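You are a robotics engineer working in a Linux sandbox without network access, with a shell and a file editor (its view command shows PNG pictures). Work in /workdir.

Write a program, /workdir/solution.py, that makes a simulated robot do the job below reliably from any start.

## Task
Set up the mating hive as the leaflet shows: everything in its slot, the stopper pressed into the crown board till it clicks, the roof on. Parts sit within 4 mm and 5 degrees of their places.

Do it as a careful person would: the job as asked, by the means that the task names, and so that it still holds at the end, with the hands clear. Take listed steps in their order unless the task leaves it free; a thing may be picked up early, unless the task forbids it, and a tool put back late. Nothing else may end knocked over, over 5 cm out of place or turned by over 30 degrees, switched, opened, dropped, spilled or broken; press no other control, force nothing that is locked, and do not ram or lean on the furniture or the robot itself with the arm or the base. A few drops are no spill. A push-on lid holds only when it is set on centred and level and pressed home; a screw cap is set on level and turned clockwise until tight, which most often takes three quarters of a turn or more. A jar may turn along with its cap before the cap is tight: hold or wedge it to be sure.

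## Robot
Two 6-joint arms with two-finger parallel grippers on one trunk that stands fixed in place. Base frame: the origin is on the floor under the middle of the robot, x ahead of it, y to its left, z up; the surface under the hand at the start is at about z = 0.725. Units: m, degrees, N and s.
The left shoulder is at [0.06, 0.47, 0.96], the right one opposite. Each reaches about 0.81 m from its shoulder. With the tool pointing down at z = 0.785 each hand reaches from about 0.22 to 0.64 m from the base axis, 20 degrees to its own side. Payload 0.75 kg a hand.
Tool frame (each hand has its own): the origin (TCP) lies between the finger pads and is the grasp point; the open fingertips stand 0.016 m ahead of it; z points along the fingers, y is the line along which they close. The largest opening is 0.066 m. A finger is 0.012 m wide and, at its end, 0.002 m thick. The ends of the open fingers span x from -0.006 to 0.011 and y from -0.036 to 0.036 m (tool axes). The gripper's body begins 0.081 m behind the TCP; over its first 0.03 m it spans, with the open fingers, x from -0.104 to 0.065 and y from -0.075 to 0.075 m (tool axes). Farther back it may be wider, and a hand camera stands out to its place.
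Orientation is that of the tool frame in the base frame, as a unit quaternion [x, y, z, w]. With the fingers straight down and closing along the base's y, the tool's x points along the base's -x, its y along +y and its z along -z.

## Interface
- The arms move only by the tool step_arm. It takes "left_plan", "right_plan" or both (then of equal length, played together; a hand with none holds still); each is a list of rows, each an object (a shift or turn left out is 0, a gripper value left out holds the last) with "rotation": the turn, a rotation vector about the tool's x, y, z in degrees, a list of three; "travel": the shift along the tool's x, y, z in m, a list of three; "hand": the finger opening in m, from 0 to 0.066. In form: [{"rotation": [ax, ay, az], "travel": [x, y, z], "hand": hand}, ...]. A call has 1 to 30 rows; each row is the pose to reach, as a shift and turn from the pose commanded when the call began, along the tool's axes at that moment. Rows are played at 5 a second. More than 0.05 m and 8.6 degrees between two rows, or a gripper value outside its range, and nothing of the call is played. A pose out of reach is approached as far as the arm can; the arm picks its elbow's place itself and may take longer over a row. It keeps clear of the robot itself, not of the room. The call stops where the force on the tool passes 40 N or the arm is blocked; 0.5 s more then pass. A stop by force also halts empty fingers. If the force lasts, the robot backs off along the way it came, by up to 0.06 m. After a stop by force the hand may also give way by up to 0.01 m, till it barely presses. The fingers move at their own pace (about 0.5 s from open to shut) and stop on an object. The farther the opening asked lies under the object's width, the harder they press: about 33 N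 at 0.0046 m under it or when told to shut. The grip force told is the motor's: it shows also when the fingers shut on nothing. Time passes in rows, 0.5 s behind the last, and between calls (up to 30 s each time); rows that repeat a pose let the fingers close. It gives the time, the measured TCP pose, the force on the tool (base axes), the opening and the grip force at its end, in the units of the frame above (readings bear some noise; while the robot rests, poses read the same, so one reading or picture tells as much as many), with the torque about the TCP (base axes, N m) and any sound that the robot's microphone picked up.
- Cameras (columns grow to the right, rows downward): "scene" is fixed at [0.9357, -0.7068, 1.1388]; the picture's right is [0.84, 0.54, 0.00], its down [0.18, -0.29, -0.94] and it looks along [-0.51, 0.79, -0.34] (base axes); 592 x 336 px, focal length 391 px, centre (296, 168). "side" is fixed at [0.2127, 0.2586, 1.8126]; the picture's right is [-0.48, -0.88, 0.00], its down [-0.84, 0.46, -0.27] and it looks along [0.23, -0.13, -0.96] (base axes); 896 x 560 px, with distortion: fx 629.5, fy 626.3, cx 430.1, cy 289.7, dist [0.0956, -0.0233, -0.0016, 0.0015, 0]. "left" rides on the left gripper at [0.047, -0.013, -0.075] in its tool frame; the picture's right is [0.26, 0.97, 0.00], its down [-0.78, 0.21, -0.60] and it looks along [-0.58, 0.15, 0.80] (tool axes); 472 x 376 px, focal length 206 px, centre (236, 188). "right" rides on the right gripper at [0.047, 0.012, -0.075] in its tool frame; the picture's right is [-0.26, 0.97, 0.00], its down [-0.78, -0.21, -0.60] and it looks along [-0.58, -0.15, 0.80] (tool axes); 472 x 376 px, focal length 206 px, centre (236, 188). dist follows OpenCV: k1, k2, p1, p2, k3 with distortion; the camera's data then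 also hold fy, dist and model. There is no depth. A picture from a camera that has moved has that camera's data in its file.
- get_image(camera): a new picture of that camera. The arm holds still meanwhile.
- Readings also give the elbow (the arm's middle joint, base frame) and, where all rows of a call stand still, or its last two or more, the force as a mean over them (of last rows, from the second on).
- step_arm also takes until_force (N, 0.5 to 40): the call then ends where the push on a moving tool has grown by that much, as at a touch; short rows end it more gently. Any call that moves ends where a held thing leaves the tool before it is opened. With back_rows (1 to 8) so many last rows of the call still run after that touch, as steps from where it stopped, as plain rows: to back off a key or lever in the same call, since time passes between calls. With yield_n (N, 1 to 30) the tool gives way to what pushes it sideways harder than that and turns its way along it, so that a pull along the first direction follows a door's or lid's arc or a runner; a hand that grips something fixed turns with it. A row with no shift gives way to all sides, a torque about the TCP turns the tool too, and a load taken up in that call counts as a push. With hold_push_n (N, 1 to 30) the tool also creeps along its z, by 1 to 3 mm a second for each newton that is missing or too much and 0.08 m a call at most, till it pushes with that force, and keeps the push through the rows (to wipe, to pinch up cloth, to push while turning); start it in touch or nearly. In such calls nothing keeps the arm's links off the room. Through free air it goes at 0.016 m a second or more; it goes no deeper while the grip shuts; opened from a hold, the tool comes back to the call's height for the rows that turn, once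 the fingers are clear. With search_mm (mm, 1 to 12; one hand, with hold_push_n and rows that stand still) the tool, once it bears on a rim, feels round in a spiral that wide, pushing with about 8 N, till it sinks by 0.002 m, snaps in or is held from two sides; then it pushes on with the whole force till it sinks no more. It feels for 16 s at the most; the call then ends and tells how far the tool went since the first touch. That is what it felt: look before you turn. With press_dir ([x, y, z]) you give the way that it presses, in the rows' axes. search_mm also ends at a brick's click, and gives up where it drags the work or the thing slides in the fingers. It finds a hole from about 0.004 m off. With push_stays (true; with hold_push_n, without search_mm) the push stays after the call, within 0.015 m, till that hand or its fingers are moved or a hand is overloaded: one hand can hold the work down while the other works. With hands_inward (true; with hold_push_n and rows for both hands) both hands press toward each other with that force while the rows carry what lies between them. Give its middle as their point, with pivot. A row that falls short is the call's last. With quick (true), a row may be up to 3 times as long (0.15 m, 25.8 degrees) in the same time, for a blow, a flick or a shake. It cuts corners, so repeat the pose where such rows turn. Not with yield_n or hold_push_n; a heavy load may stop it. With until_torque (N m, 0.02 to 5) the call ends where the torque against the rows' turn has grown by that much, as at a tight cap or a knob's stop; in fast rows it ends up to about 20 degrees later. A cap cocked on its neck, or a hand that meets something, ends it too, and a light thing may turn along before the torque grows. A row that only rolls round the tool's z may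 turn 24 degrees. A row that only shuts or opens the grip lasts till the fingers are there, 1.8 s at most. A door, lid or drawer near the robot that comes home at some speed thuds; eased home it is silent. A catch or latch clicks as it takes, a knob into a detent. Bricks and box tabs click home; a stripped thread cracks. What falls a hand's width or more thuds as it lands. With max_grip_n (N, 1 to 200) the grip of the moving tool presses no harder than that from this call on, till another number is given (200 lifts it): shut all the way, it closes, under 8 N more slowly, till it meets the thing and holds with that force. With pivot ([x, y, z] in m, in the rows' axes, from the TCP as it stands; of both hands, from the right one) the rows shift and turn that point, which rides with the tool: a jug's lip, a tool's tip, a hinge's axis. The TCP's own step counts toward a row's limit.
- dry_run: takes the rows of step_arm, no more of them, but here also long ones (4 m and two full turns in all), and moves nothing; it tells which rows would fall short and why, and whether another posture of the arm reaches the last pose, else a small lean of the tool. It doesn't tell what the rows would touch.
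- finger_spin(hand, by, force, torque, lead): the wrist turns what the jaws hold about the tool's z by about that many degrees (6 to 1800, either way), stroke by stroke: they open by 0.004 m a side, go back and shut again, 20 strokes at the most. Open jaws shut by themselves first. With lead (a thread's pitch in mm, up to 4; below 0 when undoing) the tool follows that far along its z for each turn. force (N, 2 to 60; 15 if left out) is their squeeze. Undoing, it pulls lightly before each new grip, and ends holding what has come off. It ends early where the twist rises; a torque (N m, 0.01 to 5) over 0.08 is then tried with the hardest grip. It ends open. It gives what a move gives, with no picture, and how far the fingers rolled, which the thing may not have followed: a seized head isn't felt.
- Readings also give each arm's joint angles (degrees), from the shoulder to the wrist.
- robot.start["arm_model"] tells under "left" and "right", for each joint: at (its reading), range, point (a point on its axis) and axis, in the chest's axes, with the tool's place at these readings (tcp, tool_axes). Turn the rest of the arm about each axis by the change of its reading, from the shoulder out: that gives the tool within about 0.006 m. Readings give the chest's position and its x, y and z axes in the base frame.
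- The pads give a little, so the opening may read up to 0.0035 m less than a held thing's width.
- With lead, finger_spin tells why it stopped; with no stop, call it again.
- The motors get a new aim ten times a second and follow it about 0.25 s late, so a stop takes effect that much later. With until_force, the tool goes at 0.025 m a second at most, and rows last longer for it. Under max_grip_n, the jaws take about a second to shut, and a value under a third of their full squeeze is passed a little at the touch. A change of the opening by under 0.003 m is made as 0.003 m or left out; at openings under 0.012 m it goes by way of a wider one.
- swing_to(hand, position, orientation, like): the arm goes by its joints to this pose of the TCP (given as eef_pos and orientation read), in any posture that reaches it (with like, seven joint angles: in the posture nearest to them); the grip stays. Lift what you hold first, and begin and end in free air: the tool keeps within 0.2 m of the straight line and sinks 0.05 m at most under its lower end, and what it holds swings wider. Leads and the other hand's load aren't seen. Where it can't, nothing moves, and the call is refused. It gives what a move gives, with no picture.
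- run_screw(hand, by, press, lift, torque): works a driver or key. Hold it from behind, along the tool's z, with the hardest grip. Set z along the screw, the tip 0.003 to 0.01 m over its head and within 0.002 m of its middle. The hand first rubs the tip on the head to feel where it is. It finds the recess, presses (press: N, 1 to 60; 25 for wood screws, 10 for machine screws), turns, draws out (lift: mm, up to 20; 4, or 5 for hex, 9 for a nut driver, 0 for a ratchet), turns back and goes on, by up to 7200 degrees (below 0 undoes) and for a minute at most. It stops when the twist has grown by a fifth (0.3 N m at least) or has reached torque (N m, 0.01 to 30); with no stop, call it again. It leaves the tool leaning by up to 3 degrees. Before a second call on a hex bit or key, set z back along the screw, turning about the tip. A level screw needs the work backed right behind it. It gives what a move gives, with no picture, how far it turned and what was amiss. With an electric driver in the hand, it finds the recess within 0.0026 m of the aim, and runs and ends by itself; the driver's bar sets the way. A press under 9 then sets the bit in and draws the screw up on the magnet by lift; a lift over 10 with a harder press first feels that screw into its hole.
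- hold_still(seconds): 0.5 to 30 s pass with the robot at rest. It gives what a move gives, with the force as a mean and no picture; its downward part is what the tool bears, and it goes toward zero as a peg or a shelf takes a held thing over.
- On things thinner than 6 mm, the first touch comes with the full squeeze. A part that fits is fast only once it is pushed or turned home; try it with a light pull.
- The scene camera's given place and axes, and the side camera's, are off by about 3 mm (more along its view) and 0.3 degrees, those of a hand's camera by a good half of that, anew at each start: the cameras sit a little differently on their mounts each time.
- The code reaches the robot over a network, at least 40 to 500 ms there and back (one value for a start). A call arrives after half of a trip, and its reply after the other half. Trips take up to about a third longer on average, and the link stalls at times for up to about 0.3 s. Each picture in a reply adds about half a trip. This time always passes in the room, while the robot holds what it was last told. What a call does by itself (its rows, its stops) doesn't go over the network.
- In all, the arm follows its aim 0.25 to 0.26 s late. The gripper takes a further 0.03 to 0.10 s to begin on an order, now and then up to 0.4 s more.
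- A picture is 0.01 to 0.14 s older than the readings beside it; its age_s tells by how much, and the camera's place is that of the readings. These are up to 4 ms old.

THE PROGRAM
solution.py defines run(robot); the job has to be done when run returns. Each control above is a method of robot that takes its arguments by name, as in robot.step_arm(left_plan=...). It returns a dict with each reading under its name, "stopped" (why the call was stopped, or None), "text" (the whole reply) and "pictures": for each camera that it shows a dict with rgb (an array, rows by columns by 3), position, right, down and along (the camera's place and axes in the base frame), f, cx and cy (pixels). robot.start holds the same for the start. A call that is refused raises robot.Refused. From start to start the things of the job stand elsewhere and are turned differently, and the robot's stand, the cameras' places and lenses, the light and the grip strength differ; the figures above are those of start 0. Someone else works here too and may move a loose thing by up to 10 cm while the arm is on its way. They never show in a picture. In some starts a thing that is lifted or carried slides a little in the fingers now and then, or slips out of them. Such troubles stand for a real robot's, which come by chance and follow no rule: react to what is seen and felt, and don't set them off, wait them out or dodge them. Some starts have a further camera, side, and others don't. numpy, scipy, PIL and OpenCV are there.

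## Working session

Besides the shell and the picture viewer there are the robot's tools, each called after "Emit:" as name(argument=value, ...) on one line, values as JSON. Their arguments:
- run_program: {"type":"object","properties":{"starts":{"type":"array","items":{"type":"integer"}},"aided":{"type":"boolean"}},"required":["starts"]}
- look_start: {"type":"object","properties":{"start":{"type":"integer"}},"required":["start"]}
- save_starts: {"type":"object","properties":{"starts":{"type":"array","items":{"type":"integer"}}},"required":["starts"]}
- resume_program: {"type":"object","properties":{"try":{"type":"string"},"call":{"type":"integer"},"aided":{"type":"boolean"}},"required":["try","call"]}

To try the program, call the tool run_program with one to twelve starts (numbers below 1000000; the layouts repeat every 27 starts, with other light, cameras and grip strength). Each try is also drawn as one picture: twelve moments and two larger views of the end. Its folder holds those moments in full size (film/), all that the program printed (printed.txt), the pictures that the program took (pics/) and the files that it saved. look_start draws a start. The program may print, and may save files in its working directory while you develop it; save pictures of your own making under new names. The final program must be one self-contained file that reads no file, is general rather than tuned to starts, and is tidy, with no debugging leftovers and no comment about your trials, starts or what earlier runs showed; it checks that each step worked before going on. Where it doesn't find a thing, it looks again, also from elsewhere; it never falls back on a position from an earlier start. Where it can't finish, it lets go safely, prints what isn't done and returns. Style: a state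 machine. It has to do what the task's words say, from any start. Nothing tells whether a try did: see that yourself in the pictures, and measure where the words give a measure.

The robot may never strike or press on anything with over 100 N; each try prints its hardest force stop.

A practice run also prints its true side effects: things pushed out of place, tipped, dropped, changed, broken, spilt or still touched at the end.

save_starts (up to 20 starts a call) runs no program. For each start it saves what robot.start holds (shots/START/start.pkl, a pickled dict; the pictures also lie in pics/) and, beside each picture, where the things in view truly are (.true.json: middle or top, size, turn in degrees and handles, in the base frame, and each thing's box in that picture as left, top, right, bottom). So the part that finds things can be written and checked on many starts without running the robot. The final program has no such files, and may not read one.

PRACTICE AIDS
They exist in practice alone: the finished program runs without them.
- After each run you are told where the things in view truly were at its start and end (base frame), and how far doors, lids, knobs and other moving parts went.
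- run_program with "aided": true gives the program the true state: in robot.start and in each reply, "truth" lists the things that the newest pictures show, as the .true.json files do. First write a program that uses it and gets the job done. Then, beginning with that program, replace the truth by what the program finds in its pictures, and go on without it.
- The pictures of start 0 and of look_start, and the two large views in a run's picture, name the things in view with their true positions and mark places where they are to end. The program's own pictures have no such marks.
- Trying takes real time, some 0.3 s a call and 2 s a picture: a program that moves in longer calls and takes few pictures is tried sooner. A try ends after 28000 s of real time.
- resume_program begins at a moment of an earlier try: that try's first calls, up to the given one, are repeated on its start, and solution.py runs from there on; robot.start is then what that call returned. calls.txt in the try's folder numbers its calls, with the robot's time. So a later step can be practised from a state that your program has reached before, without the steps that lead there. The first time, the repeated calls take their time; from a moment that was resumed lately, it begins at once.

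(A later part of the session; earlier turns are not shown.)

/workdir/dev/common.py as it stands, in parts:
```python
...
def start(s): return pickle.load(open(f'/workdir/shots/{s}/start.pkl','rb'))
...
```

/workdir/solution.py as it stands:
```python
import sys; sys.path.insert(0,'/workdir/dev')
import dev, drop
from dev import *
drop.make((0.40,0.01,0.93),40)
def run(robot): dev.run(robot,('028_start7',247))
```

```bash
cd /workdir/dev; sed -n 1,300p src/h_*.py
```

```text
# ------------------------------------------------------------------ the job

# Tool poses for looking the table over with the left hand: x, y, z, turn and tilt.
SURVEY = [(0.44, 0.2, 1.06, -20, 0), (0.32, 0.17, 1.06, -65, 0), (0.29, 0.27, 1.07, 15, 0),
          (0.36, 0.42, 1.06, -80, 0), (0.54, 0.42, 1.05, -100, 12)]
SECOND_SURVEY = [(0.36, 0.08, 1.0, -120, 0), (0.58, 0.2, 1.04, -45, -15), (0.5, 0.48, 1.0, 20, 0), (0.3, 0.5, 1.0, 60, 0)]
PATIENCE = 50


class Job:
    """The state machine. Each state is a method that returns the next state."""

    def __init__(self, robot):
        self.robot, self.belief, self.rng = robot, Belief(), np.random.default_rng(0)
        self.arms = [Arm(side, robot, self.belief, self.call) for side in ("left", "right")]
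        self.hive, self.parts = make_hive(), make_parts()
        self.slide, excluder, feeder, *frames, self.crown, self.stopper, self.roof = self.parts
        self.rack = Thing("frame holder", RACK, HALF_TURN)
        for part, x in zip((*frames, excluder), (*RACK_SLOTS, RACK_END_SLOT)):
            part.parent, part.T = self.rack, shift(x, 0, 12)
        self.large = [self.hive, self.roof, Thing("leaflet", LEAFLET, rests=(rx(-28),)), self.rack, self.crown, feeder]
        self.small = [Thing("slide holder", HOLDER, (EYE, rz(90))), self.slide, self.stopper]
        self.things = [*self.large, *self.small, excluder, *frames]
        for thing in self.things:
            self.belief.reset(thing, thing.doubt())
        self.planner = Planner(self.arms, self.hive, self.things, self.rng)
        self.part = self.arm = self.plan = self.drag = self.passing = self.goal = self.eyes = self.fit = None
        self.stations, self.refusals = 0, Counter()

    def run(self):
        state, steps = self.survey, Counter()
        while state:
            steps[self.part] += 1
            patient = steps[self.part] < PATIENCE
            try:
                state = state() if patient else self.finish()
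            except (Trouble, self.robot.Refused) as trouble:
                print("Trouble:", trouble)
                state = self.recover if patient else None

    def call(self, name, **arguments):
        reply = getattr(self.robot, name)(**arguments)
        if name != "get_image":
            for arm in self.arms:
                arm.sense(reply)
            if self.part is self.stopper and any(sound in reply["text"] for sound in ("snap", "click")):
                self.stopper.placed = True
        return reply

    # -------------------------------------------------------------- seeing

    def known(self):
        return [t for t in self.things if t.known]

    def family(self, thing):
        return [t for t in self.things if t.rides_on(thing)]

    def forget(self, things):
        for thing in things:
            for member in self.family(thing):
                member.known = False

    def photo(self, arm):
        return arm.picture(self.planner.other(arm))

    def match(self, pictures, things):
        """Refines the belief by the pictures. Returns those things that don't show where they should."""
        before, results = self.belief.save(), []
        for size, penalty in ((0, 0), (3, 2.5)):
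            for thing in things:
                self.belief.loosen(thing, thing.doubt(size))
            for arm in self.arms:
                self.belief.loosen(arm, np.eye(6) * math.radians(0.1 * size))
            fit = Fit(self.belief, pictures, things, self.known(), tries=2)
            results.append((fit.merit - penalty, fit, self.belief.save()))
            self.belief.restore(before)
        _, self.fit, after = max(results, key=lambda result: result[0])
        lost = [t for t in things if self.fit.due[t] > 12 and self.fit.share[t] < t.least_share()]
        rest = [t for t in things if t not in lost]
        if not lost:
            self.belief.restore(after)
            self.fit.keep()
            return []
        lost = [t for t in lost if self.fit.due[t] > 60 or any(p.shows(p.project(t.centre()), 15) for p in pictures)]
        return lost + (self.match(pictures, rest) if rest else [])

    def observe(self, arms, things):
        """Looks at the things with the arms' cameras; they have to be about where they are thought to be."""
        lost = self.match([self.photo(arm) for arm in arms], things)
        self.forget(lost)
        if lost:
            raise Trouble("not where it was: " + ", ".join(t.name for t in lost))

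    def glance(self, arm):
        """Takes a picture, and checks by it whatever stands on the table."""
        picture, things = self.photo(arm), [t for t in self.known() if t.parent in (None, self.rack)]
        if things:
            self.forget(self.match([picture], things))
        return picture

    def spot(self, thing, pictures):
        """Searches the pictures for a thing, together with what rides on it."""
        family = self.family(thing)
        others = [t for t in self.known() if t not in family]
        hull = outermost(np.vstack([apply(inv(thing.world) @ t.world, t.shape.hull) for t in family]))
        hunt = Hunt(pictures, hull, set().union(*(t.shape.materials for t in family)), others, self.rng)
        guesses = hunt.best(thing.rests) + hunt.best(thing.rests, True, 2) if thing.tumbles else hunt.best(thing.rests[:1])
        if thing.seen:
            guesses += [thing.world] + (hunt.fallen(thing.world) if thing.tumbles else [])
        if len(pictures) == 1:
            guesses = [T for T in guesses if np.linalg.norm((T - pictures[0].camera.world)[:2, 3]) < 0.33]
        before, results = self.belief.save(), []
        for guess, T in product(guesses, thing.turns if thing.tumbles or thing not in self.parts else [EYE]):
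            thing.parent, thing.T = None, guess @ T
            self.belief.reset(thing, thing.doubt(6 if len(pictures) == 1 else 4))
            views = sorted(pictures, key=lambda p: -p.shows(p.project(apply(thing.T, hull))).mean()
                           / np.linalg.norm(p.camera.world[:3, 3] - thing.centre()))[:3]
            fit = Fit(self.belief, views, family, others + family, tries=1, reach=12)
            due = sum(fit.due.values())
            least_due, least_share = (60, 0.5) if len(pictures) == 1 else (25, 0.33)
            share, fill = sum(fit.share[t] * fit.due[t] for t in family) / (due + 1), hunt.fill(thing.T)
            self.note(thing, pictures, fit, due, share, fill)
            if due > least_due and share > least_share and fill > (0.7 if len(pictures) == 1 else 0.55):
                results.append((fit.merit, fit, self.belief.save()))
            self.belief.restore(before)
        if results:
            _, self.fit, after = max(results, key=lambda result: result[0])
            self.belief.restore(after)
            self.fit.keep()
            for member in family:
                member.known = member.seen = True
                if member.parent is self.rack and self.fit.due[member] > 60 and self.fit.share[member] < SEEN:
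                    member.parent, member.T, member.known = None, member.world, False
        elif guesses and len(pictures) > 1 and not thing.known:
            likeliest = guesses[hunt.score(np.array(guesses)).argmax()]
            if hunt.fill(likeliest) > 0.45:
                thing.parent, thing.T, thing.seen = None, likeliest, True
        return bool(results)

    def note(self, *a):
        pass

    def look_round(self, views):
        """Looks from each view with each empty hand, and finds what is not known yet."""
        pictures = []
        for arm in self.arms:
            if arm.load:
                continue
            arm.open()
            for x, y, z, turned, tilt in views:
                if self.go(arm, pose((x, y * arm.mirror, z)) @ rz(turned * arm.mirror) @ ry(tilt) @ DOWN, must=False):
                    pictures.append(self.glance(arm))
                    for thing in self.large:
                        if not thing.known:
                            self.spot(thing, pictures[-1:])
            self.park(arm)
        for thing in self.things:
            if is_sought(thing) or thing is self.hive and not self.stations:
                self.spot(thing, pictures)

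    def look_for(self, thing):
        """Looks from several sides at the place where a thing was last."""
        focus, pictures = np.r_[thing.centre()[:2], TABLE + 0.04], []
        for _ in range(4):
            arm, tool = self.planner.fresh_view(focus, pictures)
            if arm is None:
                return
            arm.open()
            self.make_way(arm, [tool])
            if self.go(arm, tool, must=False):
                pictures.append(self.glance(arm))
                for lost in self.things if len(pictures) > 1 else ():
                    if is_sought(lost) and lost.seen and self.is_near(lost, thing):
                        self.spot(lost, pictures)
                if thing.known:
                    return

    def look_closer(self):
        for thing in self.things:
            if is_sought(thing) and thing.seen:
                self.look_for(thing)

    # -------------------------------------------------------------- moving

    def go(self, arm, T, must=True):
        """Takes the tool to a pose through free air."""
        other, goal = self.planner.other(arm), joints_for(arm.shoulder, T)
        chain = self.planner.route(arm, goal) if leeway(arm.shoulder, T) > -2 else None
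        if chain is None and leeway(arm.shoulder, T) > -2 and np.abs(other.q - other.home).max() > 8 and not other.load:
            self.park(other)
            chain = self.planner.route(arm, goal)
        if chain is None and must:
            raise Trouble(f"no free way for the {arm.name} arm")
        if chain is not None:
            arm.travel(chain)
        return chain is not None

    def slip_to(self, arm, T):
        """Takes the tool to a nearby pose along a straight line, if that is free."""
        poses = arm.T @ step_poses(np.linspace(0, 1, 10)[:, None] * step_between(arm.T, T))
        gaps = arm.hand().gaps(poses, self.planner.room(arm) + self.planner.other(arm).boxes(), 0.008)
        free = arm.miss(T) < 0.12 and angle_between(arm.T, T) < 20 and gaps.min() >= max(gaps[-1] - MM, 2 * MM)
        if free:
            arm.glide(T, pace=0.016)
        return free

    def park(self, arm):
        chain = self.planner.route(arm, arm.home) if np.abs(arm.q - arm.home).max() > 8 else None
        if chain:
            arm.travel(chain)

    def make_way(self, arm, tools):
        """Parks the other arm if it stands near any of the poses that this tool will take."""
        other = self.planner.other(arm)
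        busy = [arm.boxes(q) for q in joints_for(arm.shoulder, np.array(tools))]
        if other.boxes().gaps(EYE, sum(busy[1:], busy[0]), 0.07)[0] < 0.06:
            self.park(other)

    def rise(self, arm):
        """Lifts the tool straight up till it is well clear of everything."""
        poses = np.array([shift(z=h) @ arm.T for h in range(0, 150, 10)])
        poses = poses[np.cumprod(leeway(arm.shoulder, poses) > min(2, leeway(arm.shoulder, arm.T) - 1)) > 0]
        gaps = arm.hand().gaps(poses, self.planner.room(arm), 0.033)
        k = (gaps == 0.033).argmax() if gaps.max() == 0.033 else (gaps + np.arange(len(gaps)) * 0.002).argmax()
        if k > 2:
            arm.glide(poses[2], pace=0.006)
        if k:
            arm.glide(poses[k])

    def lower(self, arm, T, points, within=1.2 * MM):
        """Moves the tool to a pose by short steps. False if something holds it up."""
        start, step = arm.T, step_between(arm.T, T)
        count = int(np.linalg.norm(step[:3]) / 0.022) + 1
        for k in range(count):
            goal, bias = start @ step_pose(step * (k + 1) / count), arm.bias.copy()
            for _ in range(3):
                arm.glide(goal, pace=0.008)
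                short = (arm.T - goal)[:3, 3] @ unit((start - T)[:3, 3])
                if arm.miss(goal, points) < (within if k == count - 1 else max(within, 2 * MM)) and short < 2 * MM:
                    break
            if short > 2.4 * MM:
                arm.bias = bias
                return False
        return True

    # -------------------------------------------------------------- taking and letting go

    def close_in(self, arm, thing, grip):
        """Brings the fingers, by sight, to their place at a thing."""
        def tool(back=0):
            return thing.world @ grip.T @ shift(z=-back)

        giver = thing.parent if isinstance(thing.parent, Arm) else None
        eyes, near = [arm, giver] if giver else [arm], [t for t in (thing, thing.parent) if t in self.things]
        if not giver:
            self.make_way(arm, [tool(), tool(120), shift(z=RISE) @ tool()])
        arm.open()
        for back in (120, 85):
            if gripper(WIDE).gaps(tool(back), self.planner.room(), 0.03)[0] > 0.02 and self.go(arm, tool(back), must=False):
                self.observe(eyes, near if giver else [t for t in self.known() if t in near or self.is_near(t, thing)])
                break
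        arm.grip(grip.opening)
        if not self.slip_to(arm, tool(BACK_OFF)) and not self.go(arm, tool(BACK_OFF), must=False):
            self.go(arm, tool(2 * BACK_OFF))
        for _ in range(3):
            self.observe(eyes, near)
            off = arm.miss(tool(BACK_OFF))
            arm.settle(tool(BACK_OFF), 1.5 * MM)
            if off < 4 * MM:
                break
        if not self.lower(arm, tool(), FINGERTIPS):
            arm.glide(tool(BACK_OFF))
            raise Trouble(f"the fingers met something on their way to the {thing.name}")

    def take(self, arm, thing, grip):
        """Grips a thing; the other hand lets it go if it held it."""
        giver = thing.parent if isinstance(thing.parent, Arm) else None
        self.close_in(arm, thing, grip)
        arm.grip(0)
        if not max(0.3 * grip.width, grip.width - 0.012) < arm.width < grip.width + 0.006:
            arm.grip(grip.opening)
            arm.glide(arm.T @ shift(z=-BACK_OFF))
            raise Trouble(f"the {thing.name} is not between the fingers")
        if giver:
            giver.load = None
            giver.grip(WIDE)
            giver.glide(giver.T @ shift(z=-2 * BACK_OFF))
        thing.parent, thing.T, thing.tumbles = arm, inv(grip.T), thing is not self.hive
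        arm.hold(thing, grip)
        self.belief.reset(thing, thing.at_pads(spread(1.5, 0.4, 1.5, 0.8, 2.5, 0.6) if grip.final else spread(2, 1, 2, 5, 5, 5)))

    @staticmethod
    def is_near(one, two):
        return np.linalg.norm(one.centre() - two.centre()) < 0.22

    def let_go(self, arm, parent):
        """Opens a little, backs out and rises. The thing then rides on the parent, or on the table."""
        thing = arm.load
```

```bash
cd /workdir/dev; sed -n 301,600p src/h_*.py; cat dev.py stub.sh dt.sh drop.py build.sh
```

```text
        arm.mass = 0
        arm.glide(arm.T, learn=0)
        thing.parent, thing.T = parent, inv(parent.world if parent else EYE) @ thing.world
        if parent is None:
            thing.T = laid_down(thing)
        arm.load = None
        arm.grip(min(arm.width + (RELEASE if parent else 3 * RELEASE), WIDE))
        self.belief.reset(thing, thing.doubt(1.5))
        arm.glide(arm.T @ shift(z=-BACK_OFF), pace=0.008)
        self.rise(arm)

    def put_down(self, arm):
        """Stands the held part on a free spot of the table."""
        spot = self.planner.aside(arm, arm.load, arm.width)
        if spot is None:
            raise Trouble(f"no place to lay the {arm.load.name}")
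        tool = spot @ inv(arm.load.T)
        self.go(arm, shift(z=40) @ tool)
        arm.settle(shift(z=8) @ tool, 2 * MM)
        arm.glide(shift(z=-2) @ tool, pace=0.004, learn=0)
        self.let_go(arm, None)

    # -------------------------------------------------------------- the states

    def survey(self):
        for views in (SURVEY, SECOND_SURVEY):
            if not all(t.known for t in (self.things if self.planner.ground is None else (self.hive, *self.parts))):
                vague = [] if self.slide.known else [self.slide]
                self.look_round(views)
                self.forget(vague)
                self.look_closer()
        missing = [t.name for t in (self.hive, *self.parts) if not t.known]
        if missing:
            raise Trouble("not found: " + ", ".join(missing))
        self.planner.searching = False
        if self.planner.ground is None:
            self.planner.ground = np.vstack([apply(t.world, t.shape.hull)[:, :2] for t in self.known()])
        return self.choose

    def choose(self):
        """Plans for the next part, and has the hive moved first where that helps."""
        left = [p for p in self.parts if not p.placed]
        if not left:
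            return self.finish
        self.part = left[0]
        self.plan = self.planner.plan(self.part)
        if not self.stations or self.plan.cost > 11 and self.stations < 8:
            self.stations += 1
            self.drag = self.planner.station(left)
            if self.drag:
                return self.station
        if isinstance(self.part.parent, Arm):
            return self.decide
        if np.isinf(self.plan.cost):
            self.forget([self.part])
            self.refusals[self.part] += 1
            if self.part is self.slide and self.refusals[self.part] == 4:
                print("The entrance slide has to wait till there is room")
                self.parts.insert(self.parts.index(self.crown) - 1, self.parts.pop(0))
            raise Trouble(f"no way to take the {self.part.name}")
        return self.push if self.plan.push else self.pick

    def station(self):
        """Slides the hive by a wall to where the arms reach its slots."""
        (_, arm, grip, way), hive = self.drag, self.hive
        print("Sliding the hive within reach")
        self.make_way(arm, way[::4] @ grip.T)
        self.take(arm, hive, grip)
        for stretch in np.array_split(way, math.ceil(len(way) / 12)):
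            arm.follow(joints_for(arm.shoulder, stretch @ grip.T))
            self.belief.loosen(hive, hive.doubt(2))
            self.observe([arm], [hive])
        self.let_go(arm, None)
        self.inspect(arm, [hive])
        return self.choose

    def inspect(self, arm, things):
        """Looks at things from a good viewpoint."""
        arm.open()
        view = self.planner.viewpoint(arm, [(t.shape, t.world) for t in things], things[0].centre(),
                                      self.planner.room() + self.planner.other(arm).boxes())
        if view is not None:
            self.go(arm, view, must=False)
        self.observe([arm], things)

    def push(self):
        """Pushes the part along the table with the shut fingers; then it has to be found again."""
        arm, part, push = self.plan.arm, self.part, self.plan.push
        print("Pushing the", part.name, "to where it is easier to take")
        self.planner.shunned[push.heading] += 1
        self.planner.shunned[part] = max(self.planner.shunned[part], 0) + 1
        self.close_in(arm, part, Grip(inv(part.world) @ push.ready, 0, 0, 0, False))
        first, last = (T @ inv(push.ready) @ arm.T for T in (push.first, push.last))
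        part.T, part.known, part.tumbles = last @ inv(first) @ part.T, False, True
        for T in (first, last):
            arm.glide(T, pace=0.005, learn=0, push=push.weight)
        arm.glide(shift(z=15) @ arm.T @ shift(z=-BACK_OFF), learn=0)
        return self.recover

    def pick(self):
        print("Taking the", self.part.name)
        self.planner.tried.append(self.part.world @ self.plan.grip.T)
        self.planner.shunned[self.part] -= 2
        self.take(self.plan.arm, self.part, self.plan.grip)
        self.rise(self.plan.arm)
        return self.decide

    def decide(self):
        """Chooses, by how the part lies in the fingers, between seating it, passing it on and laying it down."""
        part = self.part
        arm = self.arm = part.parent
        self.belief.loosen(part, part.doubt())
        self.observe([arm], [part])
        self.goal = self.planner.goal_for(arm, part, arm.width)
        if self.goal is not None:
            return self.seat
        place = self.planner.place_costs(part, self.hive.world[None], self.planner.room(part, self.hive))[0].min(1)
        held = Grip(inv(part.T), arm.width, min(arm.width + 0.012, WIDE), 0, False)
        self.passing = self.planner.handover(arm, part, held, place[self.arms.index(self.planner.other(arm))])
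        if np.isfinite(self.passing[0]):
            return self.hand_over
        if not part.stands:
            raise Trouble(f"the place of the {part.name} is out of reach")
        return self.set_aside

    def hand_over(self):
        print("Passing it to the other hand")
        giver, (_, grip, meeting) = self.arm, self.passing
        self.make_way(giver, [meeting @ inv(self.part.T)])
        self.go(giver, meeting @ inv(self.part.T))
        self.take(self.planner.other(giver), self.part, grip)
        return self.decide

    def set_aside(self):
        print("Laying it where it is easier to take")
        self.put_down(self.arm)
        self.inspect(self.arm, [self.part])
        return self.choose

    def watch(self, tools):
        """Sets the free hand where its camera sees the part go in. Returns the arms that look."""
        arm, part, other = self.arm, self.part, self.planner.other(self.arm)
        room = self.planner.room(part)
        for T in tools:
            room += arm.boxes(joints_for(arm.shoulder, T))
        gate = self.hive.world @ part.stops[1] @ self.goal
        room += part.shape.solid.moved(gate) + part.shape.solid.moved(self.hive.world @ part.stops[0] @ self.goal)
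        view = self.planner.viewpoint(other, [(part.shape, gate), (HIVE, self.hive.world)], apply(gate, part.shape.middle), room)
        other.open()
        if view is not None and (other.miss(view) < MM or self.go(other, view, must=False)):
            return [arm, other]
        self.park(other)
        return [arm]

    def site(self, part):
        """The hive's pose, shifted for the stopper by as much as the crown board is off its middle."""
        return self.hive.world @ pose(self.crown.T[:3, 3] * (1, 1, 0) * (part is self.stopper))

    def seat(self):
        """Lines the part up by sight at each stop, and lowers it to its goal."""
        arm, part, hive = self.arm, self.part, self.hive
        points = apply(part.T, part.shape.hull)

        def tool(stop):
            return self.site(part) @ stop @ self.goal @ inv(part.T)

        self.eyes = self.watch([tool(stop) for stop in (part.stops[0], part.stops[1], EYE)])
        self.go(arm, tool(part.stops[0]))
        k, hitches, looks = 0, 0, 0
        while True:
            self.belief.loosen(part, part.doubt(0.3))
            self.belief.loosen(hive, hive.doubt(0.2))
            self.observe(self.eyes, [part, hive] + [self.crown] * (part is self.stopper))
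            at, goal = inv(self.site(part)) @ part.world, part.stops[k] @ self.goal
            looks += 1
            if k > 1 and part.off(at, goal)[:, 2].max() > (4 if part is self.roof else 2.4) * MM:
                hitches += 1
                if hitches > 5:
                    raise Trouble(f"the {part.name} does not go in")
                k, looks = k - 1, 0
                arm.glide(tool(part.stops[k]), learn=0)
                arm.settle(tool(part.stops[k]), 0.7 * MM, points)
                continue
            if k == len(part.stops) - 1:
                return self.leave
            off = np.abs(apply(at, part.shape.hull) - apply(goal, part.shape.hull))[:, :2].max()
            arm.settle(tool(part.stops[k]), (2.5 if k == 0 else 0.8) * MM, points)
            if off < (6 if k == 0 else 1.8) * MM or looks > 3:
                k, looks = k + 1, 0
                self.lower(arm, tool(part.stops[k]), points)

    def leave(self):
        """Lets the part go and sees that it stays in its place. The stopper is pushed home first."""
        arm, part = self.arm, self.part
        if part is self.stopper:
            self.push_home(arm.T)
        self.let_go(arm, self.hive)
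        arm.open()
        self.observe(self.eyes, [part, self.hive] + [self.crown] * (part is self.stopper))
        off = part.off(inv(self.site(part)) @ part.world, part.stops[-1] @ self.goal)
        if not part.placed and (np.linalg.norm(off.mean(0)[:2]) > 4 * MM or off[:, 2].max() > 4.5 * MM):
            raise Trouble(f"the {part.name} is not in its place")
        if part is self.stopper and not part.placed:
            return self.press
        part.placed = True
        if part is not self.crown:
            part.T = self.goal
        return self.choose

    def push_home(self, T):
        """Bears down on the stopper, harder and harder, till it clicks."""
        for push in (8, 14, 19, 23, 27):
            if not self.stopper.placed:
                self.arm.bear_down(T, push)
        self.arm.bear_down(T, 0)

    def press(self):
        """Pushes on the stopper's top with both fingertips."""
        arm = self.arm
        home = pose(apply(self.site(self.stopper) @ self.goal, Z * STOPPER.high[2]), arm.T[:3, :3]) @ inv(TIP)
        arm.grip(0.013)
        arm.settle(shift(z=12) @ home, 1.5 * MM)
        arm.glide(shift(z=4) @ home, pace=0.004, learn=0)
        self.push_home(home)
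        arm.glide(shift(z=BACK_OFF) @ home, learn=0)
        if not self.stopper.placed:
            raise Trouble("the stopper did not click")
        return self.choose

    def recover(self):
        """Gets the hands clear and finds again what is not where it was."""
        for arm in self.arms:
            if arm.has_lost_load():
                thing, arm.load, arm.mass = arm.load, None, 0
                thing.parent, thing.T, thing.known = None, thing.world, False
            elif arm.load and not arm.load.known:
                self.belief.loosen(arm.load, arm.load.doubt(4))
                for member in self.family(arm.load):
                    member.known = True
        if self.hive.parent:
            self.let_go(self.hive.parent, None)
        for arm in self.arms:
            self.rise(arm)
        self.planner.searching = not all(t.known for t in self.things if t.seen)
        self.look_closer()
        return self.survey

    def finish(self):
        """Tells what is left, lays down what is held and gets the hands clear."""
        left = [part.name for part in self.parts if not part.placed]
        print("Not done: " + ", ".join(left) if left else "The hive is set up")
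        for arm in self.arms:
            if arm.load is self.hive:
                self.let_go(arm, None)
            elif arm.load:
                self.put_down(arm)
            self.rise(arm)
            self.park(arm)


def is_sought(thing):
    """Whether a thing has to be searched for by itself, and not with what it rides on."""
    return not thing.known and (thing.parent is None or isinstance(thing.parent, Thing) and thing.parent.known)


def run(robot):
    Job(robot).run()
"""Development harness: logs, overlays, replay."""
import os
os.environ.setdefault('OMP_NUM_THREADS','1'); os.environ.setdefault('OPENBLAS_NUM_THREADS','1')
import sys, time, pickle, traceback, glob, re
sys.path.insert(0,'/workdir/dev')
import main
from main import *
from world import true_pose, NAMES
np.set_printoptions(precision=2,suppress=True,linewidth=200)
class Logged:
    def __init__(s,r):
        s.t0=time.time(); s.r=r; s.start=r.start; s.Refused=r.Refused; s.n=0; s.clock=0; s.truth={}; s.f=open('log.pkl','wb'); s.put('start',{},r.start)
    def put(s,name,a,rep):
        pickle.dump((name,a,rep),s.f); s.f.flush()
        if isinstance(rep,dict):
            s.clock=rep.get('clock',s.clock)
            if rep.get('truth'): s.truth=rep['truth']
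    def __getattr__(s,name):
        def f(**a):
            try: rep=getattr(s.r,name)(**a)
            except s.Refused as e: s.put(name,a,str(e)); raise
            s.n+=1; s.put(name,a,rep)
            if time.time()-s.t0>1500: raise TimeoutError('dev limit')
            if name!='get_image':
                extra=[l for l in rep['text'].split('\n') if l.strip() and not l.startswith(('clock','left_','right_','chest','left joints allow','right joints allow','stops so far'))]
                if extra: print('   [%d] %s'%(s.n,' | '.join(extra)[:400]))
            return rep
        return f
def read_log(run):
    f=open(f'/workdir/runs/{run}/log.pkl','rb'); out=[]
    while True:
        try: out.append(pickle.load(f))
        except EOFError: return out
def read_first(run): return pickle.load(open(f'/workdir/runs/{run}/log.pkl','rb'))[2]
class Replay:
    class Refused(Exception): pass
    def __init__(s,run): s.L=read_log(run); s.start=s.L[0][2]; s.i=0; s.n=0; s.clock=0; s.truth={}
    def __getattr__(s,name):
        def f(**a):
            s.i+=1
            if s.i>=len(s.L): raise SystemExit('end of log')
            n,b,rep=s.L[s.i]
            if n!=name or set(a)!=set(b) and name!='get_image' or a.get('camera')!=b.get('camera'): raise SystemExit(f'diverged at {s.i}: {name} {list(a)} vs {n} {list(b)}')
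            if isinstance(rep,str): raise s.Refused(rep)
            s.n+=1; s.clock=rep.get('clock',s.clock)
            if rep.get('truth'): s.truth=rep['truth']
            return rep
        return f
def overlay(job,pictures,things,tag,k=2):
    ims=[]; dots=[]
    for p in pictures[:4]:
        im=cv2.resize(p.rgb,None,fx=k,fy=k,interpolation=cv2.INTER_CUBIC)
        for t in things:
            o=Outline(p,t,list(dict.fromkeys(job.known()+[t])),900)
            if not len(o.points): continue
            score,at=o.profile(3.5,0.5); v=(score*np.exp(-0.5*at**2)).max(1)
            for u,x in zip((p.project(apply(t.world,o.points))+.5)*k-.5,v): im[int(round(u[1])),int(round(u[0]))]=(0,255,0) if x>.45 else (0,0,255) if x>.15 else (255,0,255)
        ims.append(im)
    os.makedirs('ov',exist_ok=True); cv2.imwrite(f'ov/{job.robot.n:04d}_{tag}.jpg',np.hstack(ims)[...,::-1],[1,92,cv2.IMWRITE_JPEG_SAMPLING_FACTOR,cv2.IMWRITE_JPEG_SAMPLING_FACTOR_444])
def short(t): return t.name.replace('comb frame ','fr').split()[-1][:6]
def vs_truth(job,things):
    out=[]
    for t in things:
        c=[u for u in job.robot.truth or () if t.name.startswith(u['name'])]
        if c and t.name!='leaflet':
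            u=min(c,key=lambda u:np.linalg.norm(u['centre']-t.centre())); T=t.world
            out.append('%s%s y%+.0f t%.0f/%.0f'%(short(t),((t.centre()-u['centre'])*1000).round(0),(math.degrees(math.atan2(T[1,0],T[0,0]))-u['yaw']+90)%180-90,math.degrees(math.acos(min(1,T[2,2]))),u['tilt']))
    return ' '.join(out)
class Dev(Job):
    def say(s,*a): print('%4d %5.0fs'%(s.robot.n,s.robot.clock),*a,flush=True)
    depth=0
    def match(s,pictures,things):
        if not s.depth: s.snap(pictures,things)
        t0=time.process_time(); s.depth+=1; lost=super().match(pictures,things); s.depth-=1
        if s.depth: return lost
        f=s.fit; txt=' '.join('%s %.2f/%.0f'%(short(t),f.share[t],f.due[t]) for t in f.things if f.due[t]>1)
        held=[t for t in things if t in s.parts and (isinstance(t.parent,Arm) or t.parent is s.hive) and s.hive in things and t is s.part]
        for t in held:
            g=min(t.goals,key=lambda g:angle_between(g,inv(s.hive.world)@t.world)); e=step_between(g,inv(s.hive.world)@t.world)
            txt+=' | off %s %s'%((g[:3,:3]@e[:3]*1000).round(1),np.degrees(g[:3,:3]@e[3:]).round(1))
        s.say('match',''.join(p.camera.arm.name[0] for p in pictures),txt,'LOST '+str([t.name for t in lost]) if lost else '','%.1fs'%(time.process_time()-t0),vs_truth(s,things[:2]))
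        overlay(s,pictures,things,'m'); return lost
    def spot(s,thing,pictures):
        t0=time.process_time(); ok=super().spot(thing,pictures)
        if ok or len(pictures)>1: s.say('spot',thing.name,len(pictures),ok,'%.2f/%.0f'%(s.fit.share[thing],s.fit.due[thing]) if ok else '',thing.centre().round(3),'%.1fs'%(time.process_time()-t0),vs_truth(s,[thing]) if ok else '')
        if ok: overlay(s,list({p:0 for p,t in s.fit.pairs}),s.family(thing),'s'+short(thing))
        return ok
    def lower(s,arm,T,points,*a):
        ok=super().lower(arm,T,points,*a)
        s.say('   lower',ok,((arm.T-T)[:3,3]*1000).round(1),'miss %.1f'%(arm.miss(T,points)*1000),'F',arm.force); return ok
    def take(s,arm,thing,grip):
        T=thing.world@grip.T
        s.say('take',arm.name,thing.name,'tilt %.0f'%math.degrees(math.acos(np.clip(-T[2,2],-1,1))),'q',joints_for(arm.shoulder,T).round(0),'w %.1f'%(grip.width*1000)); super().take(arm,thing,grip); s.say('   width %.1f'%(arm.width*1000))
    def choose(s):
        if not getattr(s,'told',0): s.told=1; s.say('ALL',vs_truth(s,s.known()),[a.error for a in s.arms])
        s.dump(); return super().choose()
    def photo(s,arm):
        p=super().photo(arm); p.n=s.robot.n; return p
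    def snap(s,pictures,things):
        with open('snaps.pkl','ab') as f: pickle.dump(dict(s.data(),n=s.robot.n,pics=[p.n for p in pictures],things=[s.things.index(t) for t in things],part=s.part and s.things.index(s.part)),f)
    def dump(s): os.makedirs('st',exist_ok=True); pickle.dump(s.data(),open(f'st/{s.robot.n:04d}.pkl','wb'))
    def data(s):
        idx=lambda n:None if n is None else s.belief.nodes.index(n)
        d={'nodes':[(idx(n.parent),n.state(),{k:getattr(n,k) for k in ('known','seen','tumbles','placed','bias','way','aim','aim_is_exact','opening','read','width') if hasattr(n,k)}) for n in s.belief.nodes],'cov':s.belief.cov,'stations':s.stations,'ground':s.planner.ground}
        return d
    def load(s,path):
        d=pickle.load(open(path,'rb')) if isinstance(path,str) else path; N=s.belief.nodes
        for n,(p,st,more) in zip(N,d['nodes']):
            n.parent=None if p is None else N[p]; n.__dict__.update(more); n.nudge(st,np.zeros(6))
        s.belief.cov=d['cov']; s.stations=d['stations']; s.planner.ground=d.get('ground'); s.planner.searching=False
        for t in s.things: t.seen=t.seen or t.known
class Surveyor(Dev):
    def survey(s):
        s.look_round(SURVEY); s.say('ALL',vs_truth(s,s.known()),[a.error for a in s.arms]); s.dump()
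def survey(robot):
    out=sys.stdout; sys.stdout=open('log.txt','w'); Surveyor(Logged(robot)).run(); sys.stdout.close(); sys.stdout=out
def run(robot,resume=None):
    out=sys.stdout; sys.stdout=open('log.txt','w',buffering=1)
    try: run_(robot,resume)
    finally: sys.stdout.close(); sys.stdout=out
    L=open('log.txt').read().split('\n'); c=Counter(re.sub(r'[0-9.]{3,}','',l)[:70] for l in L if l.startswith(('Trouble','Not done','The hive is','Traceback')))
    print('; '.join('%s x%d'%kv for kv in c.items()),'|',L[-2][:160])
def run_(robot,resume=None):
    t0=time.time()
    if resume:
        class R:
            start=dict(robot.start,**{k:v for k,v in read_first(resume[0]).items() if k not in('truth',)})
            def __getattr__(s,n): return getattr(robot,n)
        r=Logged(R()); job=Dev(r); job.load(f'/workdir/runs/{resume[0]}/st/{resume[1]:04d}.pkl'); r.n=resume[1]
    else: r=Logged(robot); job=Dev(r)
    try: job.run()
    except Exception: traceback.print_exc(file=sys.stdout)
    job.say('END placed',[short(p) for p in job.parts if p.placed],'real %.0fs'%(time.time()-t0))
def full(run): return os.path.basename(glob.glob(f'/workdir/runs/{run}*')[0])
def resumed(run):
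    m=re.search(r"\('(\w+)',(\d+)\)",open(f'/workdir/runs/{run}/solution.py').read()); return m and (m[1],int(m[2]))
if __name__=='__main__':
    os.system('rm -rf /tmp/rp'); os.makedirs('/tmp/rp'); os.chdir('/tmp/rp'); name=full(sys.argv[1]); r=Replay(name); job=Dev(r); R=resumed(name)
    if R: job.load(f'/workdir/runs/{R[0]}/st/{R[1]:04d}.pkl'); r.n=R[1]
    job.run()
#!/bin/bash
# stub.sh [run call]
if [ -n "$1" ]; then R="('$(basename /workdir/runs/$1*)',$2)"; else R=None; fi
echo "import sys; sys.path.insert(0,'/workdir/dev')
import dev
def run(robot): dev.run(robot,$R)" > /workdir/solution.py
#!/bin/bash
# dt.sh RUN CALL 'make args'
echo "import sys; sys.path.insert(0,'/workdir/dev')
import dev, drop
from dev import *
drop.make($3)
def run(robot): dev.run(robot,('$1',$2))" > /workdir/solution.py
"""Practice: lets the held part fall at a chosen place, then lets the job recover it."""
import dev
from dev import *
def make(where,tilt=35,axis=(0,1,0),spin=0,times=1):
    class X(Dev):
        drops=0; first=None
        def choose(s):
            if s.first and s.first.placed: return None
            return super().choose()
        def seat(s):
            arm,part=s.arm,s.part; s.first=s.first or part
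            if s.drops>=times: return super().seat()
            s.drops+=1; W=part.world
            at=where(s) if callable(where) else np.array(where)
            Rs=[rz(a)@pose(R=W[:3,:3])@turn(axis,k*tilt) for a in ([spin] if spin else range(0,360,20)) for k in(1,-1)]
            for R in Rs: R[:3,3]=at-apply(R,part.shape.middle)
            for R in sorted(Rs,key=lambda R:-leeway(arm.shoulder,R@inv(part.T))):
                if s.go(arm,R@inv(part.T),must=False): break
            arm.grip(WIDE); s.photo(arm); arm.glide(shift(z=40)@arm.T); arm.grip(0); part.T=inv(arm.T)@R
            s.say('DROPPED',[(u['centre'],u['yaw'],u['tilt']) for u in s.robot.truth if part.name.startswith(u['name']) and np.linalg.norm(u['centre']-at)<.2])
            raise Trouble('dropped')
    dev.Dev=X
#!/bin/bash
cat /workdir/dev/src/[a-z]_*.py > /workdir/dev/main.py
```

```bash
cd /workdir/dev; ./build.sh; cp main.py ../solution.py
```

```text
(no output)
```

Emit:
run_program(starts=[54,59])

```text
start 54: the program ran to its end; ended at 1168 s after 597 calls; force stops 0; side effects: none; picture: runs/036_start54/film.png
truly, at the start (base frame, m): mating hive middle [0.519, 0.141, 0.784], turned -179.0 degrees; fondant feeder middle [0.364, -0.062, 0.773], turned 159.0 degrees; comb frame middle [0.553, -0.025, 0.781], turned -91.0 degrees; comb frame middle [0.552, -0.069, 0.781], turned -91.0 degrees; comb frame middle [0.551, -0.113, 0.781], turned -91.0 degrees; comb frame middle [0.55, -0.157, 0.781], turned -91.0 degrees; queen excluder middle [0.549, -0.197, 0.786], turned -91.0 degrees; entrance slide middle [0.637, -0.279, 0.73], turned -98.0 degrees; crown board middle [0.639, 0.42, 0.736], turned 155.0 degrees; hive roof middle [0.378, 0.403, 0.758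], turned -84.0 degrees; stopper middle [0.319, -0.217, 0.736], turned 32.0 degrees; leaflet middle [0.756, 0.045, 0.858], turned -91.0 degrees; frame holder middle [0.551, -0.109, 0.738], turned -91.0 degrees
truly, at the end (base frame, m): mating hive middle [0.407, 0.126, 0.784], turned 140.0 degrees; fondant feeder middle [0.339, 0.168, 0.785], turned -40.0 degrees; comb frame middle [0.412, 0.107, 0.793], turned -40.0 degrees; comb frame middle [0.386, 0.131, 0.793], turned -40.0 degrees; comb frame middle [0.439, 0.086, 0.793], turned -40.0 degrees; comb frame middle [0.465, 0.063, 0.793], turned -40.0 degrees; queen excluder middle [0.365, 0.146, 0.786], turned -40.0 degrees; entrance slide middle [0.482, 0.151, 0.765], turned 140.0 degrees; crown board middle [0.399, 0.117, 0.848], turned -40.0 degrees; hive roof middle [0.4, 0.115, 0.862], turned 140.0 degrees; stopper middle [0.399, 0.116, 0.85], turned 108.0 degrees; slide holder middle [0.41, -0.2, 0.741], turned 0.0 degrees
Sliding the hive within reach
Taking the entrance slide
Passing it to the other hand
Taking the queen excluder
Taking the fondant feeder
Taking the comb frame 1
Taking the comb frame 2
Taking the comb frame 3
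Taking the comb frame 4
Taking the crown board
Taking the stopper
Taking the hive roof
The hive is set up

start 59: the program ran to its end; ended at 1164 s after 603 calls; force stops 0; side effects: none; picture: runs/036_start59/film.png
truly, at the start (base frame, m): mating hive middle [0.501, 0.044, 0.784], turned -90.0 degrees; fondant feeder middle [0.431, -0.129, 0.773], turned -94.0 degrees; comb frame middle [0.579, -0.156, 0.781], turned -94.0 degrees; comb frame middle [0.575, -0.2, 0.781], turned -94.0 degrees; comb frame middle [0.572, -0.244, 0.781], turned -94.0 degrees; comb frame middle [0.569, -0.288, 0.781], turned -94.0 degrees; queen excluder middle [0.566, -0.328, 0.786], turned -94.0 degrees; entrance slide middle [0.617, -0.029, 0.73], turned -148.0 degrees; crown board middle [0.617, 0.42, 0.736], turned -80.0 degrees; hive roof middle [0.398, 0.332, 0.758], turned -95.0 degrees; stopper middle [0.455, -0.366, 0.736], turned -75.0 degrees; slide holder middle [0.41, -0.25, 0.741], turned 0.0 degrees; frame holder middle [0.573, -0.239, 0.738], turned -94.0 degrees
truly, at the end (base frame, m): mating hive middle [0.39, 0.038, 0.784], turned -85.0 degrees; fondant feeder middle [0.409, -0.041, 0.785], turned 95.0 degrees; comb frame middle [0.4, 0.054, 0.793], turned -86.0 degrees; comb frame middle [0.402, 0.019, 0.793], turned -85.0 degrees; comb frame middle [0.396, 0.089, 0.793], turned -85.0 degrees; comb frame middle [0.395, 0.123, 0.793], turned 95.0 degrees; queen excluder middle [0.405, -0.007, 0.786], turned -85.0 degrees; entrance slide middle [0.32, 0.072, 0.765], turned -85.0 degrees; crown board middle [0.401, 0.039, 0.848], turned 95.0 degrees; hive roof middle [0.401, 0.04, 0.862], turned -86.0 degrees; stopper middle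 [0.401, 0.039, 0.848], turned 36.0 degrees; slide holder middle [0.41, -0.25, 0.741], turned 0.0 degrees
Sliding the hive within reach
Sliding the hive within reach
Pushing the entrance slide to where it is easier to take
Sliding the hive within reach
Taking the entrance slide
Laying it where it is easier to take
Taking the entrance slide
Passing it to the other hand
Taking the queen excluder
Taking the fondant feeder
Taking the comb frame 1
Taking the comb frame 2
Taking the comb frame 3
Passing it to the other hand
Taking the comb frame 4
Passing it to the other hand
Taking the crown board
Taking the stopper
Taking the hive roof
The hive is set up
```

```bash
cd /workdir/runs/036_start54; ls; cat printed.txt | tail -5; grep -n -i "snap\|click\|thud" calls.txt | head; sed -n 500,560p calls.txt | cut -c1-200
```

```text
calls.txt
film
film.png
pics
printed.txt
solution.py
Taking the comb frame 4
Taking the crown board
Taking the stopper
Taking the hive roof
The hive is set up
500 984.8 s step_arm
501 985.2 s get_image
502 985.7 s get_image
503 988.0 s step_arm
504 990.1 s step_arm
505 992.1 s step_arm
506 992.5 s get_image
507 993.0 s get_image
508 995.2 s step_arm
509 996.9 s step_arm
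510 997.3 s get_image
511 997.9 s get_image
512 1000.2 s step_arm
513 1001.9 s step_arm
514 1003.6 s step_arm
515 1005.3 s step_arm
516 1007.2 s step_arm
517 1007.6 s get_image
518 1008.1 s get_image
519 1010.6 s step_arm
520 1013.1 s step_arm
521 1015.8 s step_arm
522 1018.0 s step_arm
523 1019.7 s step_arm
524 1020.1 s get_image
525 1020.6 s get_image
526 1026.1 s step_arm
527 1026.5 s get_image
528 1028.5 s step_arm
529 1031.1 s step_arm
530 1031.5 s get_image
531 1033.4 s step_arm
532 1035.1 s step_arm
533 1037.1 s step_arm
534 1039.2 s step_arm
535 1040.9 s step_arm
536 1043.2 s step_arm
537 1045.4 s step_arm
538 1045.8 s get_image
539 1052.5 s step_arm
540 1058.3 s step_arm
541 1058.7 s get_image
542 1059.2 s get_image
543 1062.0 s step_arm
544 1064.0 s step_arm
545 1066.0 s step_arm
546 1067.6 s step_arm
547 1069.7 s step_arm
548 1070.0 s get_image
549 1070.6 s get_image
550 1073.3 s step_arm
551 1075.2 s step_arm
552 1076.8 s step_arm
553 1077.2 s get_image
554 1077.7 s get_image
555 1080.8 s step_arm
556 1082.8 s step_arm
557 1084.9 s step_arm
558 1087.0 s step_arm
559 1088.7 s step_arm
560 1090.4 s step_arm
```

```bash
cd /workdir/runs/036_start54; sed -n 470,600p calls.txt | awk '{printf "%s %s %s; ", $1,$2,substr($4,1,4)}'; ls pics | tail -80 | tr '\n' ' '; ls film
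```

```text
470 921.5 step; 471 923.2 step; 472 924.8 step; 473 926.5 step; 474 928.4 step; 475 930.1 step; 476 930.5 get_; 477 931.0 get_; 478 933.4 step; 479 935.5 step; 480 938.2 step; 481 940.3 step; 482 941.9 step; 483 942.2 get_; 484 942.7 get_; 485 948.0 step; 486 948.4 get_; 487 950.4 step; 488 953.1 step; 489 953.6 get_; 490 956.2 step; 491 958.5 step; 492 960.2 step; 493 961.9 step; 494 963.5 step; 495 965.9 step; 496 969.5 step; 497 969.9 get_; 498 974.1 step; 499 979.6 step; 500 984.8 step; 501 985.2 get_; 502 985.7 get_; 503 988.0 step; 504 990.1 step; 505 992.1 step; 506 992.5 get_; 507 993.0 get_; 508 995.2 step; 509 996.9 step; 510 997.3 get_; 511 997.9 get_; 512 1000.2 step; 513 1001.9 step; 514 1003.6 step; 515 1005.3 step; 516 1007.2 step; 517 1007.6 get_; 518 1008.1 get_; 519 1010.6 step; 520 1013.1 step; 521 1015.8 step; 522 1018.0 step; 523 1019.7 step; 524 1020.1 get_; 525 1020.6 get_; 526 1026.1 step; 527 1026.5 get_; 528 1028.5 step; 529 1031.1 step; 530 1031.5 get_; 531 1033.4 step; 532 1035.1 step; 533 1037.1 step; 534 1039.2 step; 535 1040.9 step; 536 1043.2 step; 537 1045.4 step; 538 1045.8 get_; 539 1052.5 step; 540 1058.3 step; 541 1058.7 get_; 542 1059.2 get_; 543 1062.0 step; 544 1064.0 step; 545 1066.0 step; 546 1067.6 step; 547 1069.7 step; 548 1070.0 get_; 549 1070.6 get_; 550 1073.3 step; 551 1075.2 step; 552 1076.8 step; 553 1077.2 get_; 554 1077.7 get_; 555 1080.8 step; 556 1082.8 step; 557 1084.9 step; 558 1087.0 step; 559 1088.7 step; 560 1090.4 step; 561 1093.0 step; 562 1095.1 step; 563 1096.8 step; 564 1097.2 get_; 565 1097.7 get_; 566 1104.7 step; 567 1105.1 get_; 568 1107.1 step; 569 1109.7 step; 570 1110.1 get_; 571 1112.5 step; 572 1114.8 step; 573 1116.5 step; 574 1118.7 step; 575 1122.4 step; 576 1122.7 get_; 577 1127.3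 step; 578 1131.5 step; 579 1135.3 step; 580 1135.7 get_; 581 1136.2 get_; 582 1139.0 step; 583 1141.0 step; 584 1141.4 get_; 585 1141.9 get_; 586 1144.8 step; 587 1145.1 get_; 588 1145.7 get_; 589 1148.1 step; 590 1150.4 step; 591 1153.1 step; 592 1155.0 step; 593 1156.6 step; 594 1157.0 get_; 595 1157.5 get_; 596 1162.7 step; 597 1168.2 step; 518_left.json 518_left.png 525_right.json 525_right.png 526_left.json 526_left.png 533_right.json 533_right.png 534_left.json 534_left.png 536_left.json 536_left.png 539_left.json 539_left.png 547_left.json 547_left.png 551_left.json 551_left.png 552_right.json 552_right.png 557_left.json 557_left.png 558_right.json 558_right.png 561_left.json 561_left.png 562_right.json 562_right.png 568_left.json 568_left.png 569_right.json 569_right.png 575_left.json 575_left.png 576_right.json 576_right.png 578_right.json 578_right.png 581_right.json 581_right.png 590_right.json 590_right.png 593_right.json 593_right.png 594_left.json 594_left.png 600_right.json 600_right.png 601_left.json 601_left.png 605_right.json 605_right.png 606_left.json 606_left.png 616_right.json 616_right.png 617_left.json 617_left.png 620_left.json 620_left.png 623_left.json 623_left.png 629_left.json 629_left.png 633_left.json 633_left.png 634_right.json 634_right.png 637_left.json 637_left.png 638_right.json 638_right.png 640_left.json 640_left.png 641_right.json 641_right.png 647_left.json 647_left.png 648_right.json 648_right.png 00_0s.png
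01_43s.png
02_98s.png
03_144s.png
04_206s.png
05_290s.png
06_401s.png
07_555s.png
08_762s.png
09_891s.png
10_1043s.png
11_1168s.png
```

```bash
cd /workdir; cat > solution.py <<'E'
def run(robot):
    print(robot.start["text"][-500:])
    for c in ("left","right"):
        r=robot.get_image(camera=c)
        print([u for u in r.get("truth",[]) if u["name"] in("stopper","crown board")])
E
```

```text
(no output)
```

Emit:
resume_program(try="036_start54", call=557, aided=true)

```text
start 54: the program ran to its end; ended at 1086 s after 2 calls; force stops 0; side effects: mh cover is still touched; mh cork is still touched; picture: runs/037_start54/film.png
truly, at the start (base frame, m): mating hive middle [0.519, 0.141, 0.784], turned -179.0 degrees; fondant feeder middle [0.364, -0.062, 0.773], turned 159.0 degrees; comb frame middle [0.553, -0.025, 0.781], turned -91.0 degrees; comb frame middle [0.552, -0.069, 0.781], turned -91.0 degrees; comb frame middle [0.551, -0.113, 0.781], turned -91.0 degrees; comb frame middle [0.55, -0.157, 0.781], turned -91.0 degrees; queen excluder middle [0.549, -0.197, 0.786], turned -91.0 degrees; entrance slide middle [0.637, -0.279, 0.73], turned -98.0 degrees; crown board middle [0.639, 0.42, 0.736], turned 155.0 degrees; hive roof middle [0.378, 0.403, 0.758], turned -84.0 degrees; stopper middle [0.319, -0.217, 0.736], turned 32.0 degrees; leaflet middle [0.756, 0.045, 0.858], turned -91.0 degrees; frame holder middle [0.551, -0.109, 0.738], turned -91.0 degrees
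truly, at the end (base frame, m): mating hive middle [0.408, 0.126, 0.784], turned 140.0 degrees; fondant feeder middle [0.339, 0.168, 0.785], turned -40.0 degrees; comb frame middle [0.412, 0.107, 0.793], turned -40.0 degrees; comb frame middle [0.386, 0.131, 0.793], turned -40.0 degrees; comb frame middle [0.439, 0.086, 0.793], turned -40.0 degrees; comb frame middle [0.465, 0.063, 0.793], turned -40.0 degrees; queen excluder middle [0.365, 0.146, 0.786], turned -40.0 degrees; entrance slide middle [0.482, 0.151, 0.765], turned 140.0 degrees; crown board middle [0.399, 0.117, 0.848], turned -40.0 degrees; hive roof middle [0.378, 0.403, 0.758], turned -84.0 degrees; stopper middle [0.399, 0.117, 0.849], turned 97.0 degrees; frame holder middle [0.551, -0.109, 0.738], turned -91.0 degrees; slide holder middle [0.41, -0.2, 0.741], turned 0.0 degrees; leaflet middle [0.756, 0.045, 0.858], turned -91.0 degrees
618]
right_orientation: [-0.409, 0.875, 0.108, 0.237]
right_ft_force: [2.6, 5.4, 26.1]
right_mean force: [2.65, 4.41, 25.81]
right_moment: [-0.09, 0.35, 0.11]
right_width: 0.0236
right_grasp_force: 33.5
right_joint angles: [61.5, 56.6, 0.0, 41.3, -7.5, 52.8, 14.3]
right_elbow: [0.1948, -0.2211, 1.076]
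right joints allow a turn about the tool's z of: [160.0, -190.0]
chest position: [-0.0003, -0.0001, 0.9602]
chest axes: [[1.0, 0.0, 0.0004], [0.0, 1.0, 0.0001], [-0.0004, -0.0001, 1.0]]
heard: snap
[{'name': 'crown board', 'centre': [0.399, 0.117, 0.848], 'size': [0.224, 0.118, 0.023], 'yaw': -40.0, 'tilt': 0, 'foot_top_z': [0.837, 0.86]}, {'name': 'stopper', 'centre': [0.399, 0.117, 0.849], 'size': [0.027, 0.027, 0.022], 'yaw': 97.0, 'tilt': 1, 'foot_top_z': [0.838, 0.86]}]
[{'name': 'crown board', 'centre': [0.399, 0.117, 0.848], 'size': [0.224, 0.118, 0.023], 'yaw': -40.0, 'tilt': 0, 'foot_top_z': [0.837, 0.86]}, {'name': 'stopper', 'centre': [0.399, 0.117, 0.849], 'size': [0.027, 0.027, 0.022], 'yaw': 97.0, 'tilt': 1, 'foot_top_z': [0.838, 0.86]}]
```

Emit:
resume_program(try="036_start54", call=559, aided=true)

```text
start 54: the program ran to its end; ended at 1090 s after 2 calls; force stops 0; side effects: mh cork is still touched; picture: runs/038_start54/film.png
truly, at the start (base frame, m): mating hive middle [0.519, 0.141, 0.784], turned -179.0 degrees; fondant feeder middle [0.364, -0.062, 0.773], turned 159.0 degrees; comb frame middle [0.553, -0.025, 0.781], turned -91.0 degrees; comb frame middle [0.552, -0.069, 0.781], turned -91.0 degrees; comb frame middle [0.551, -0.113, 0.781], turned -91.0 degrees; comb frame middle [0.55, -0.157, 0.781], turned -91.0 degrees; queen excluder middle [0.549, -0.197, 0.786], turned -91.0 degrees; entrance slide middle [0.637, -0.279, 0.73], turned -98.0 degrees; crown board middle [0.639, 0.42, 0.736], turned 155.0 degrees; hive roof middle [0.378, 0.403, 0.758], turned -84.0 degrees; stopper middle [0.319, -0.217, 0.736], turned 32.0 degrees; leaflet middle [0.756, 0.045, 0.858], turned -91.0 degrees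; frame holder middle [0.551, -0.109, 0.738], turned -91.0 degrees
truly, at the end (base frame, m): mating hive middle [0.407, 0.126, 0.784], turned 140.0 degrees; entrance slide middle [0.482, 0.151, 0.765], turned 140.0 degrees; crown board middle [0.399, 0.117, 0.848], turned -40.0 degrees; hive roof middle [0.378, 0.403, 0.758], turned -84.0 degrees; stopper middle [0.399, 0.116, 0.851], turned 97.0 degrees; frame holder middle [0.551, -0.109, 0.738], turned -91.0 degrees; slide holder middle [0.41, -0.2, 0.741], turned 0.0 degrees; leaflet middle [0.756, 0.045, 0.858], turned -91.0 degrees
ht_eef_pos: [0.4018, 0.1161, 0.8646]
right_orientation: [-0.412, 0.873, 0.107, 0.237]
right_ft_force: [-1.1, -0.6, 0.6]
right_mean force: [-0.77, -1.09, 1.19]
right_moment: [-0.02, 0.04, 0.01]
right_width: 0.0236
right_grasp_force: 33.5
right_joint angles: [61.5, 56.4, 0.0, 41.0, -7.4, 53.3, 13.8]
right_elbow: [0.1948, -0.2211, 1.076]
right joints allow a turn about the tool's z of: [160.0, -190.0]
chest position: [0.0, 0.0, 0.9602]
chest axes: [[1.0, 0.0, 0.0], [0.0, 1.0, 0.0], [0.0, 0.0, 1.0]]
[{'name': 'crown board', 'centre': [0.399, 0.117, 0.848], 'size': [0.224, 0.118, 0.023], 'yaw': -40.0, 'tilt': 0, 'foot_top_z': [0.837, 0.86]}, {'name': 'stopper', 'centre': [0.399, 0.116, 0.851], 'size': [0.027, 0.027, 0.022], 'yaw': 97.0, 'tilt': 1, 'foot_top_z': [0.84, 0.863]}]
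[{'name': 'crown board', 'centre': [0.399, 0.117, 0.848], 'size': [0.224, 0.118, 0.023], 'yaw': -40.0, 'tilt': 0, 'foot_top_z': [0.837, 0.86]}, {'name': 'stopper', 'centre': [0.399, 0.116, 0.851], 'size': [0.027, 0.027, 0.022], 'yaw': 97.0, 'tilt': 1, 'foot_top_z': [0.84, 0.862]}]
```

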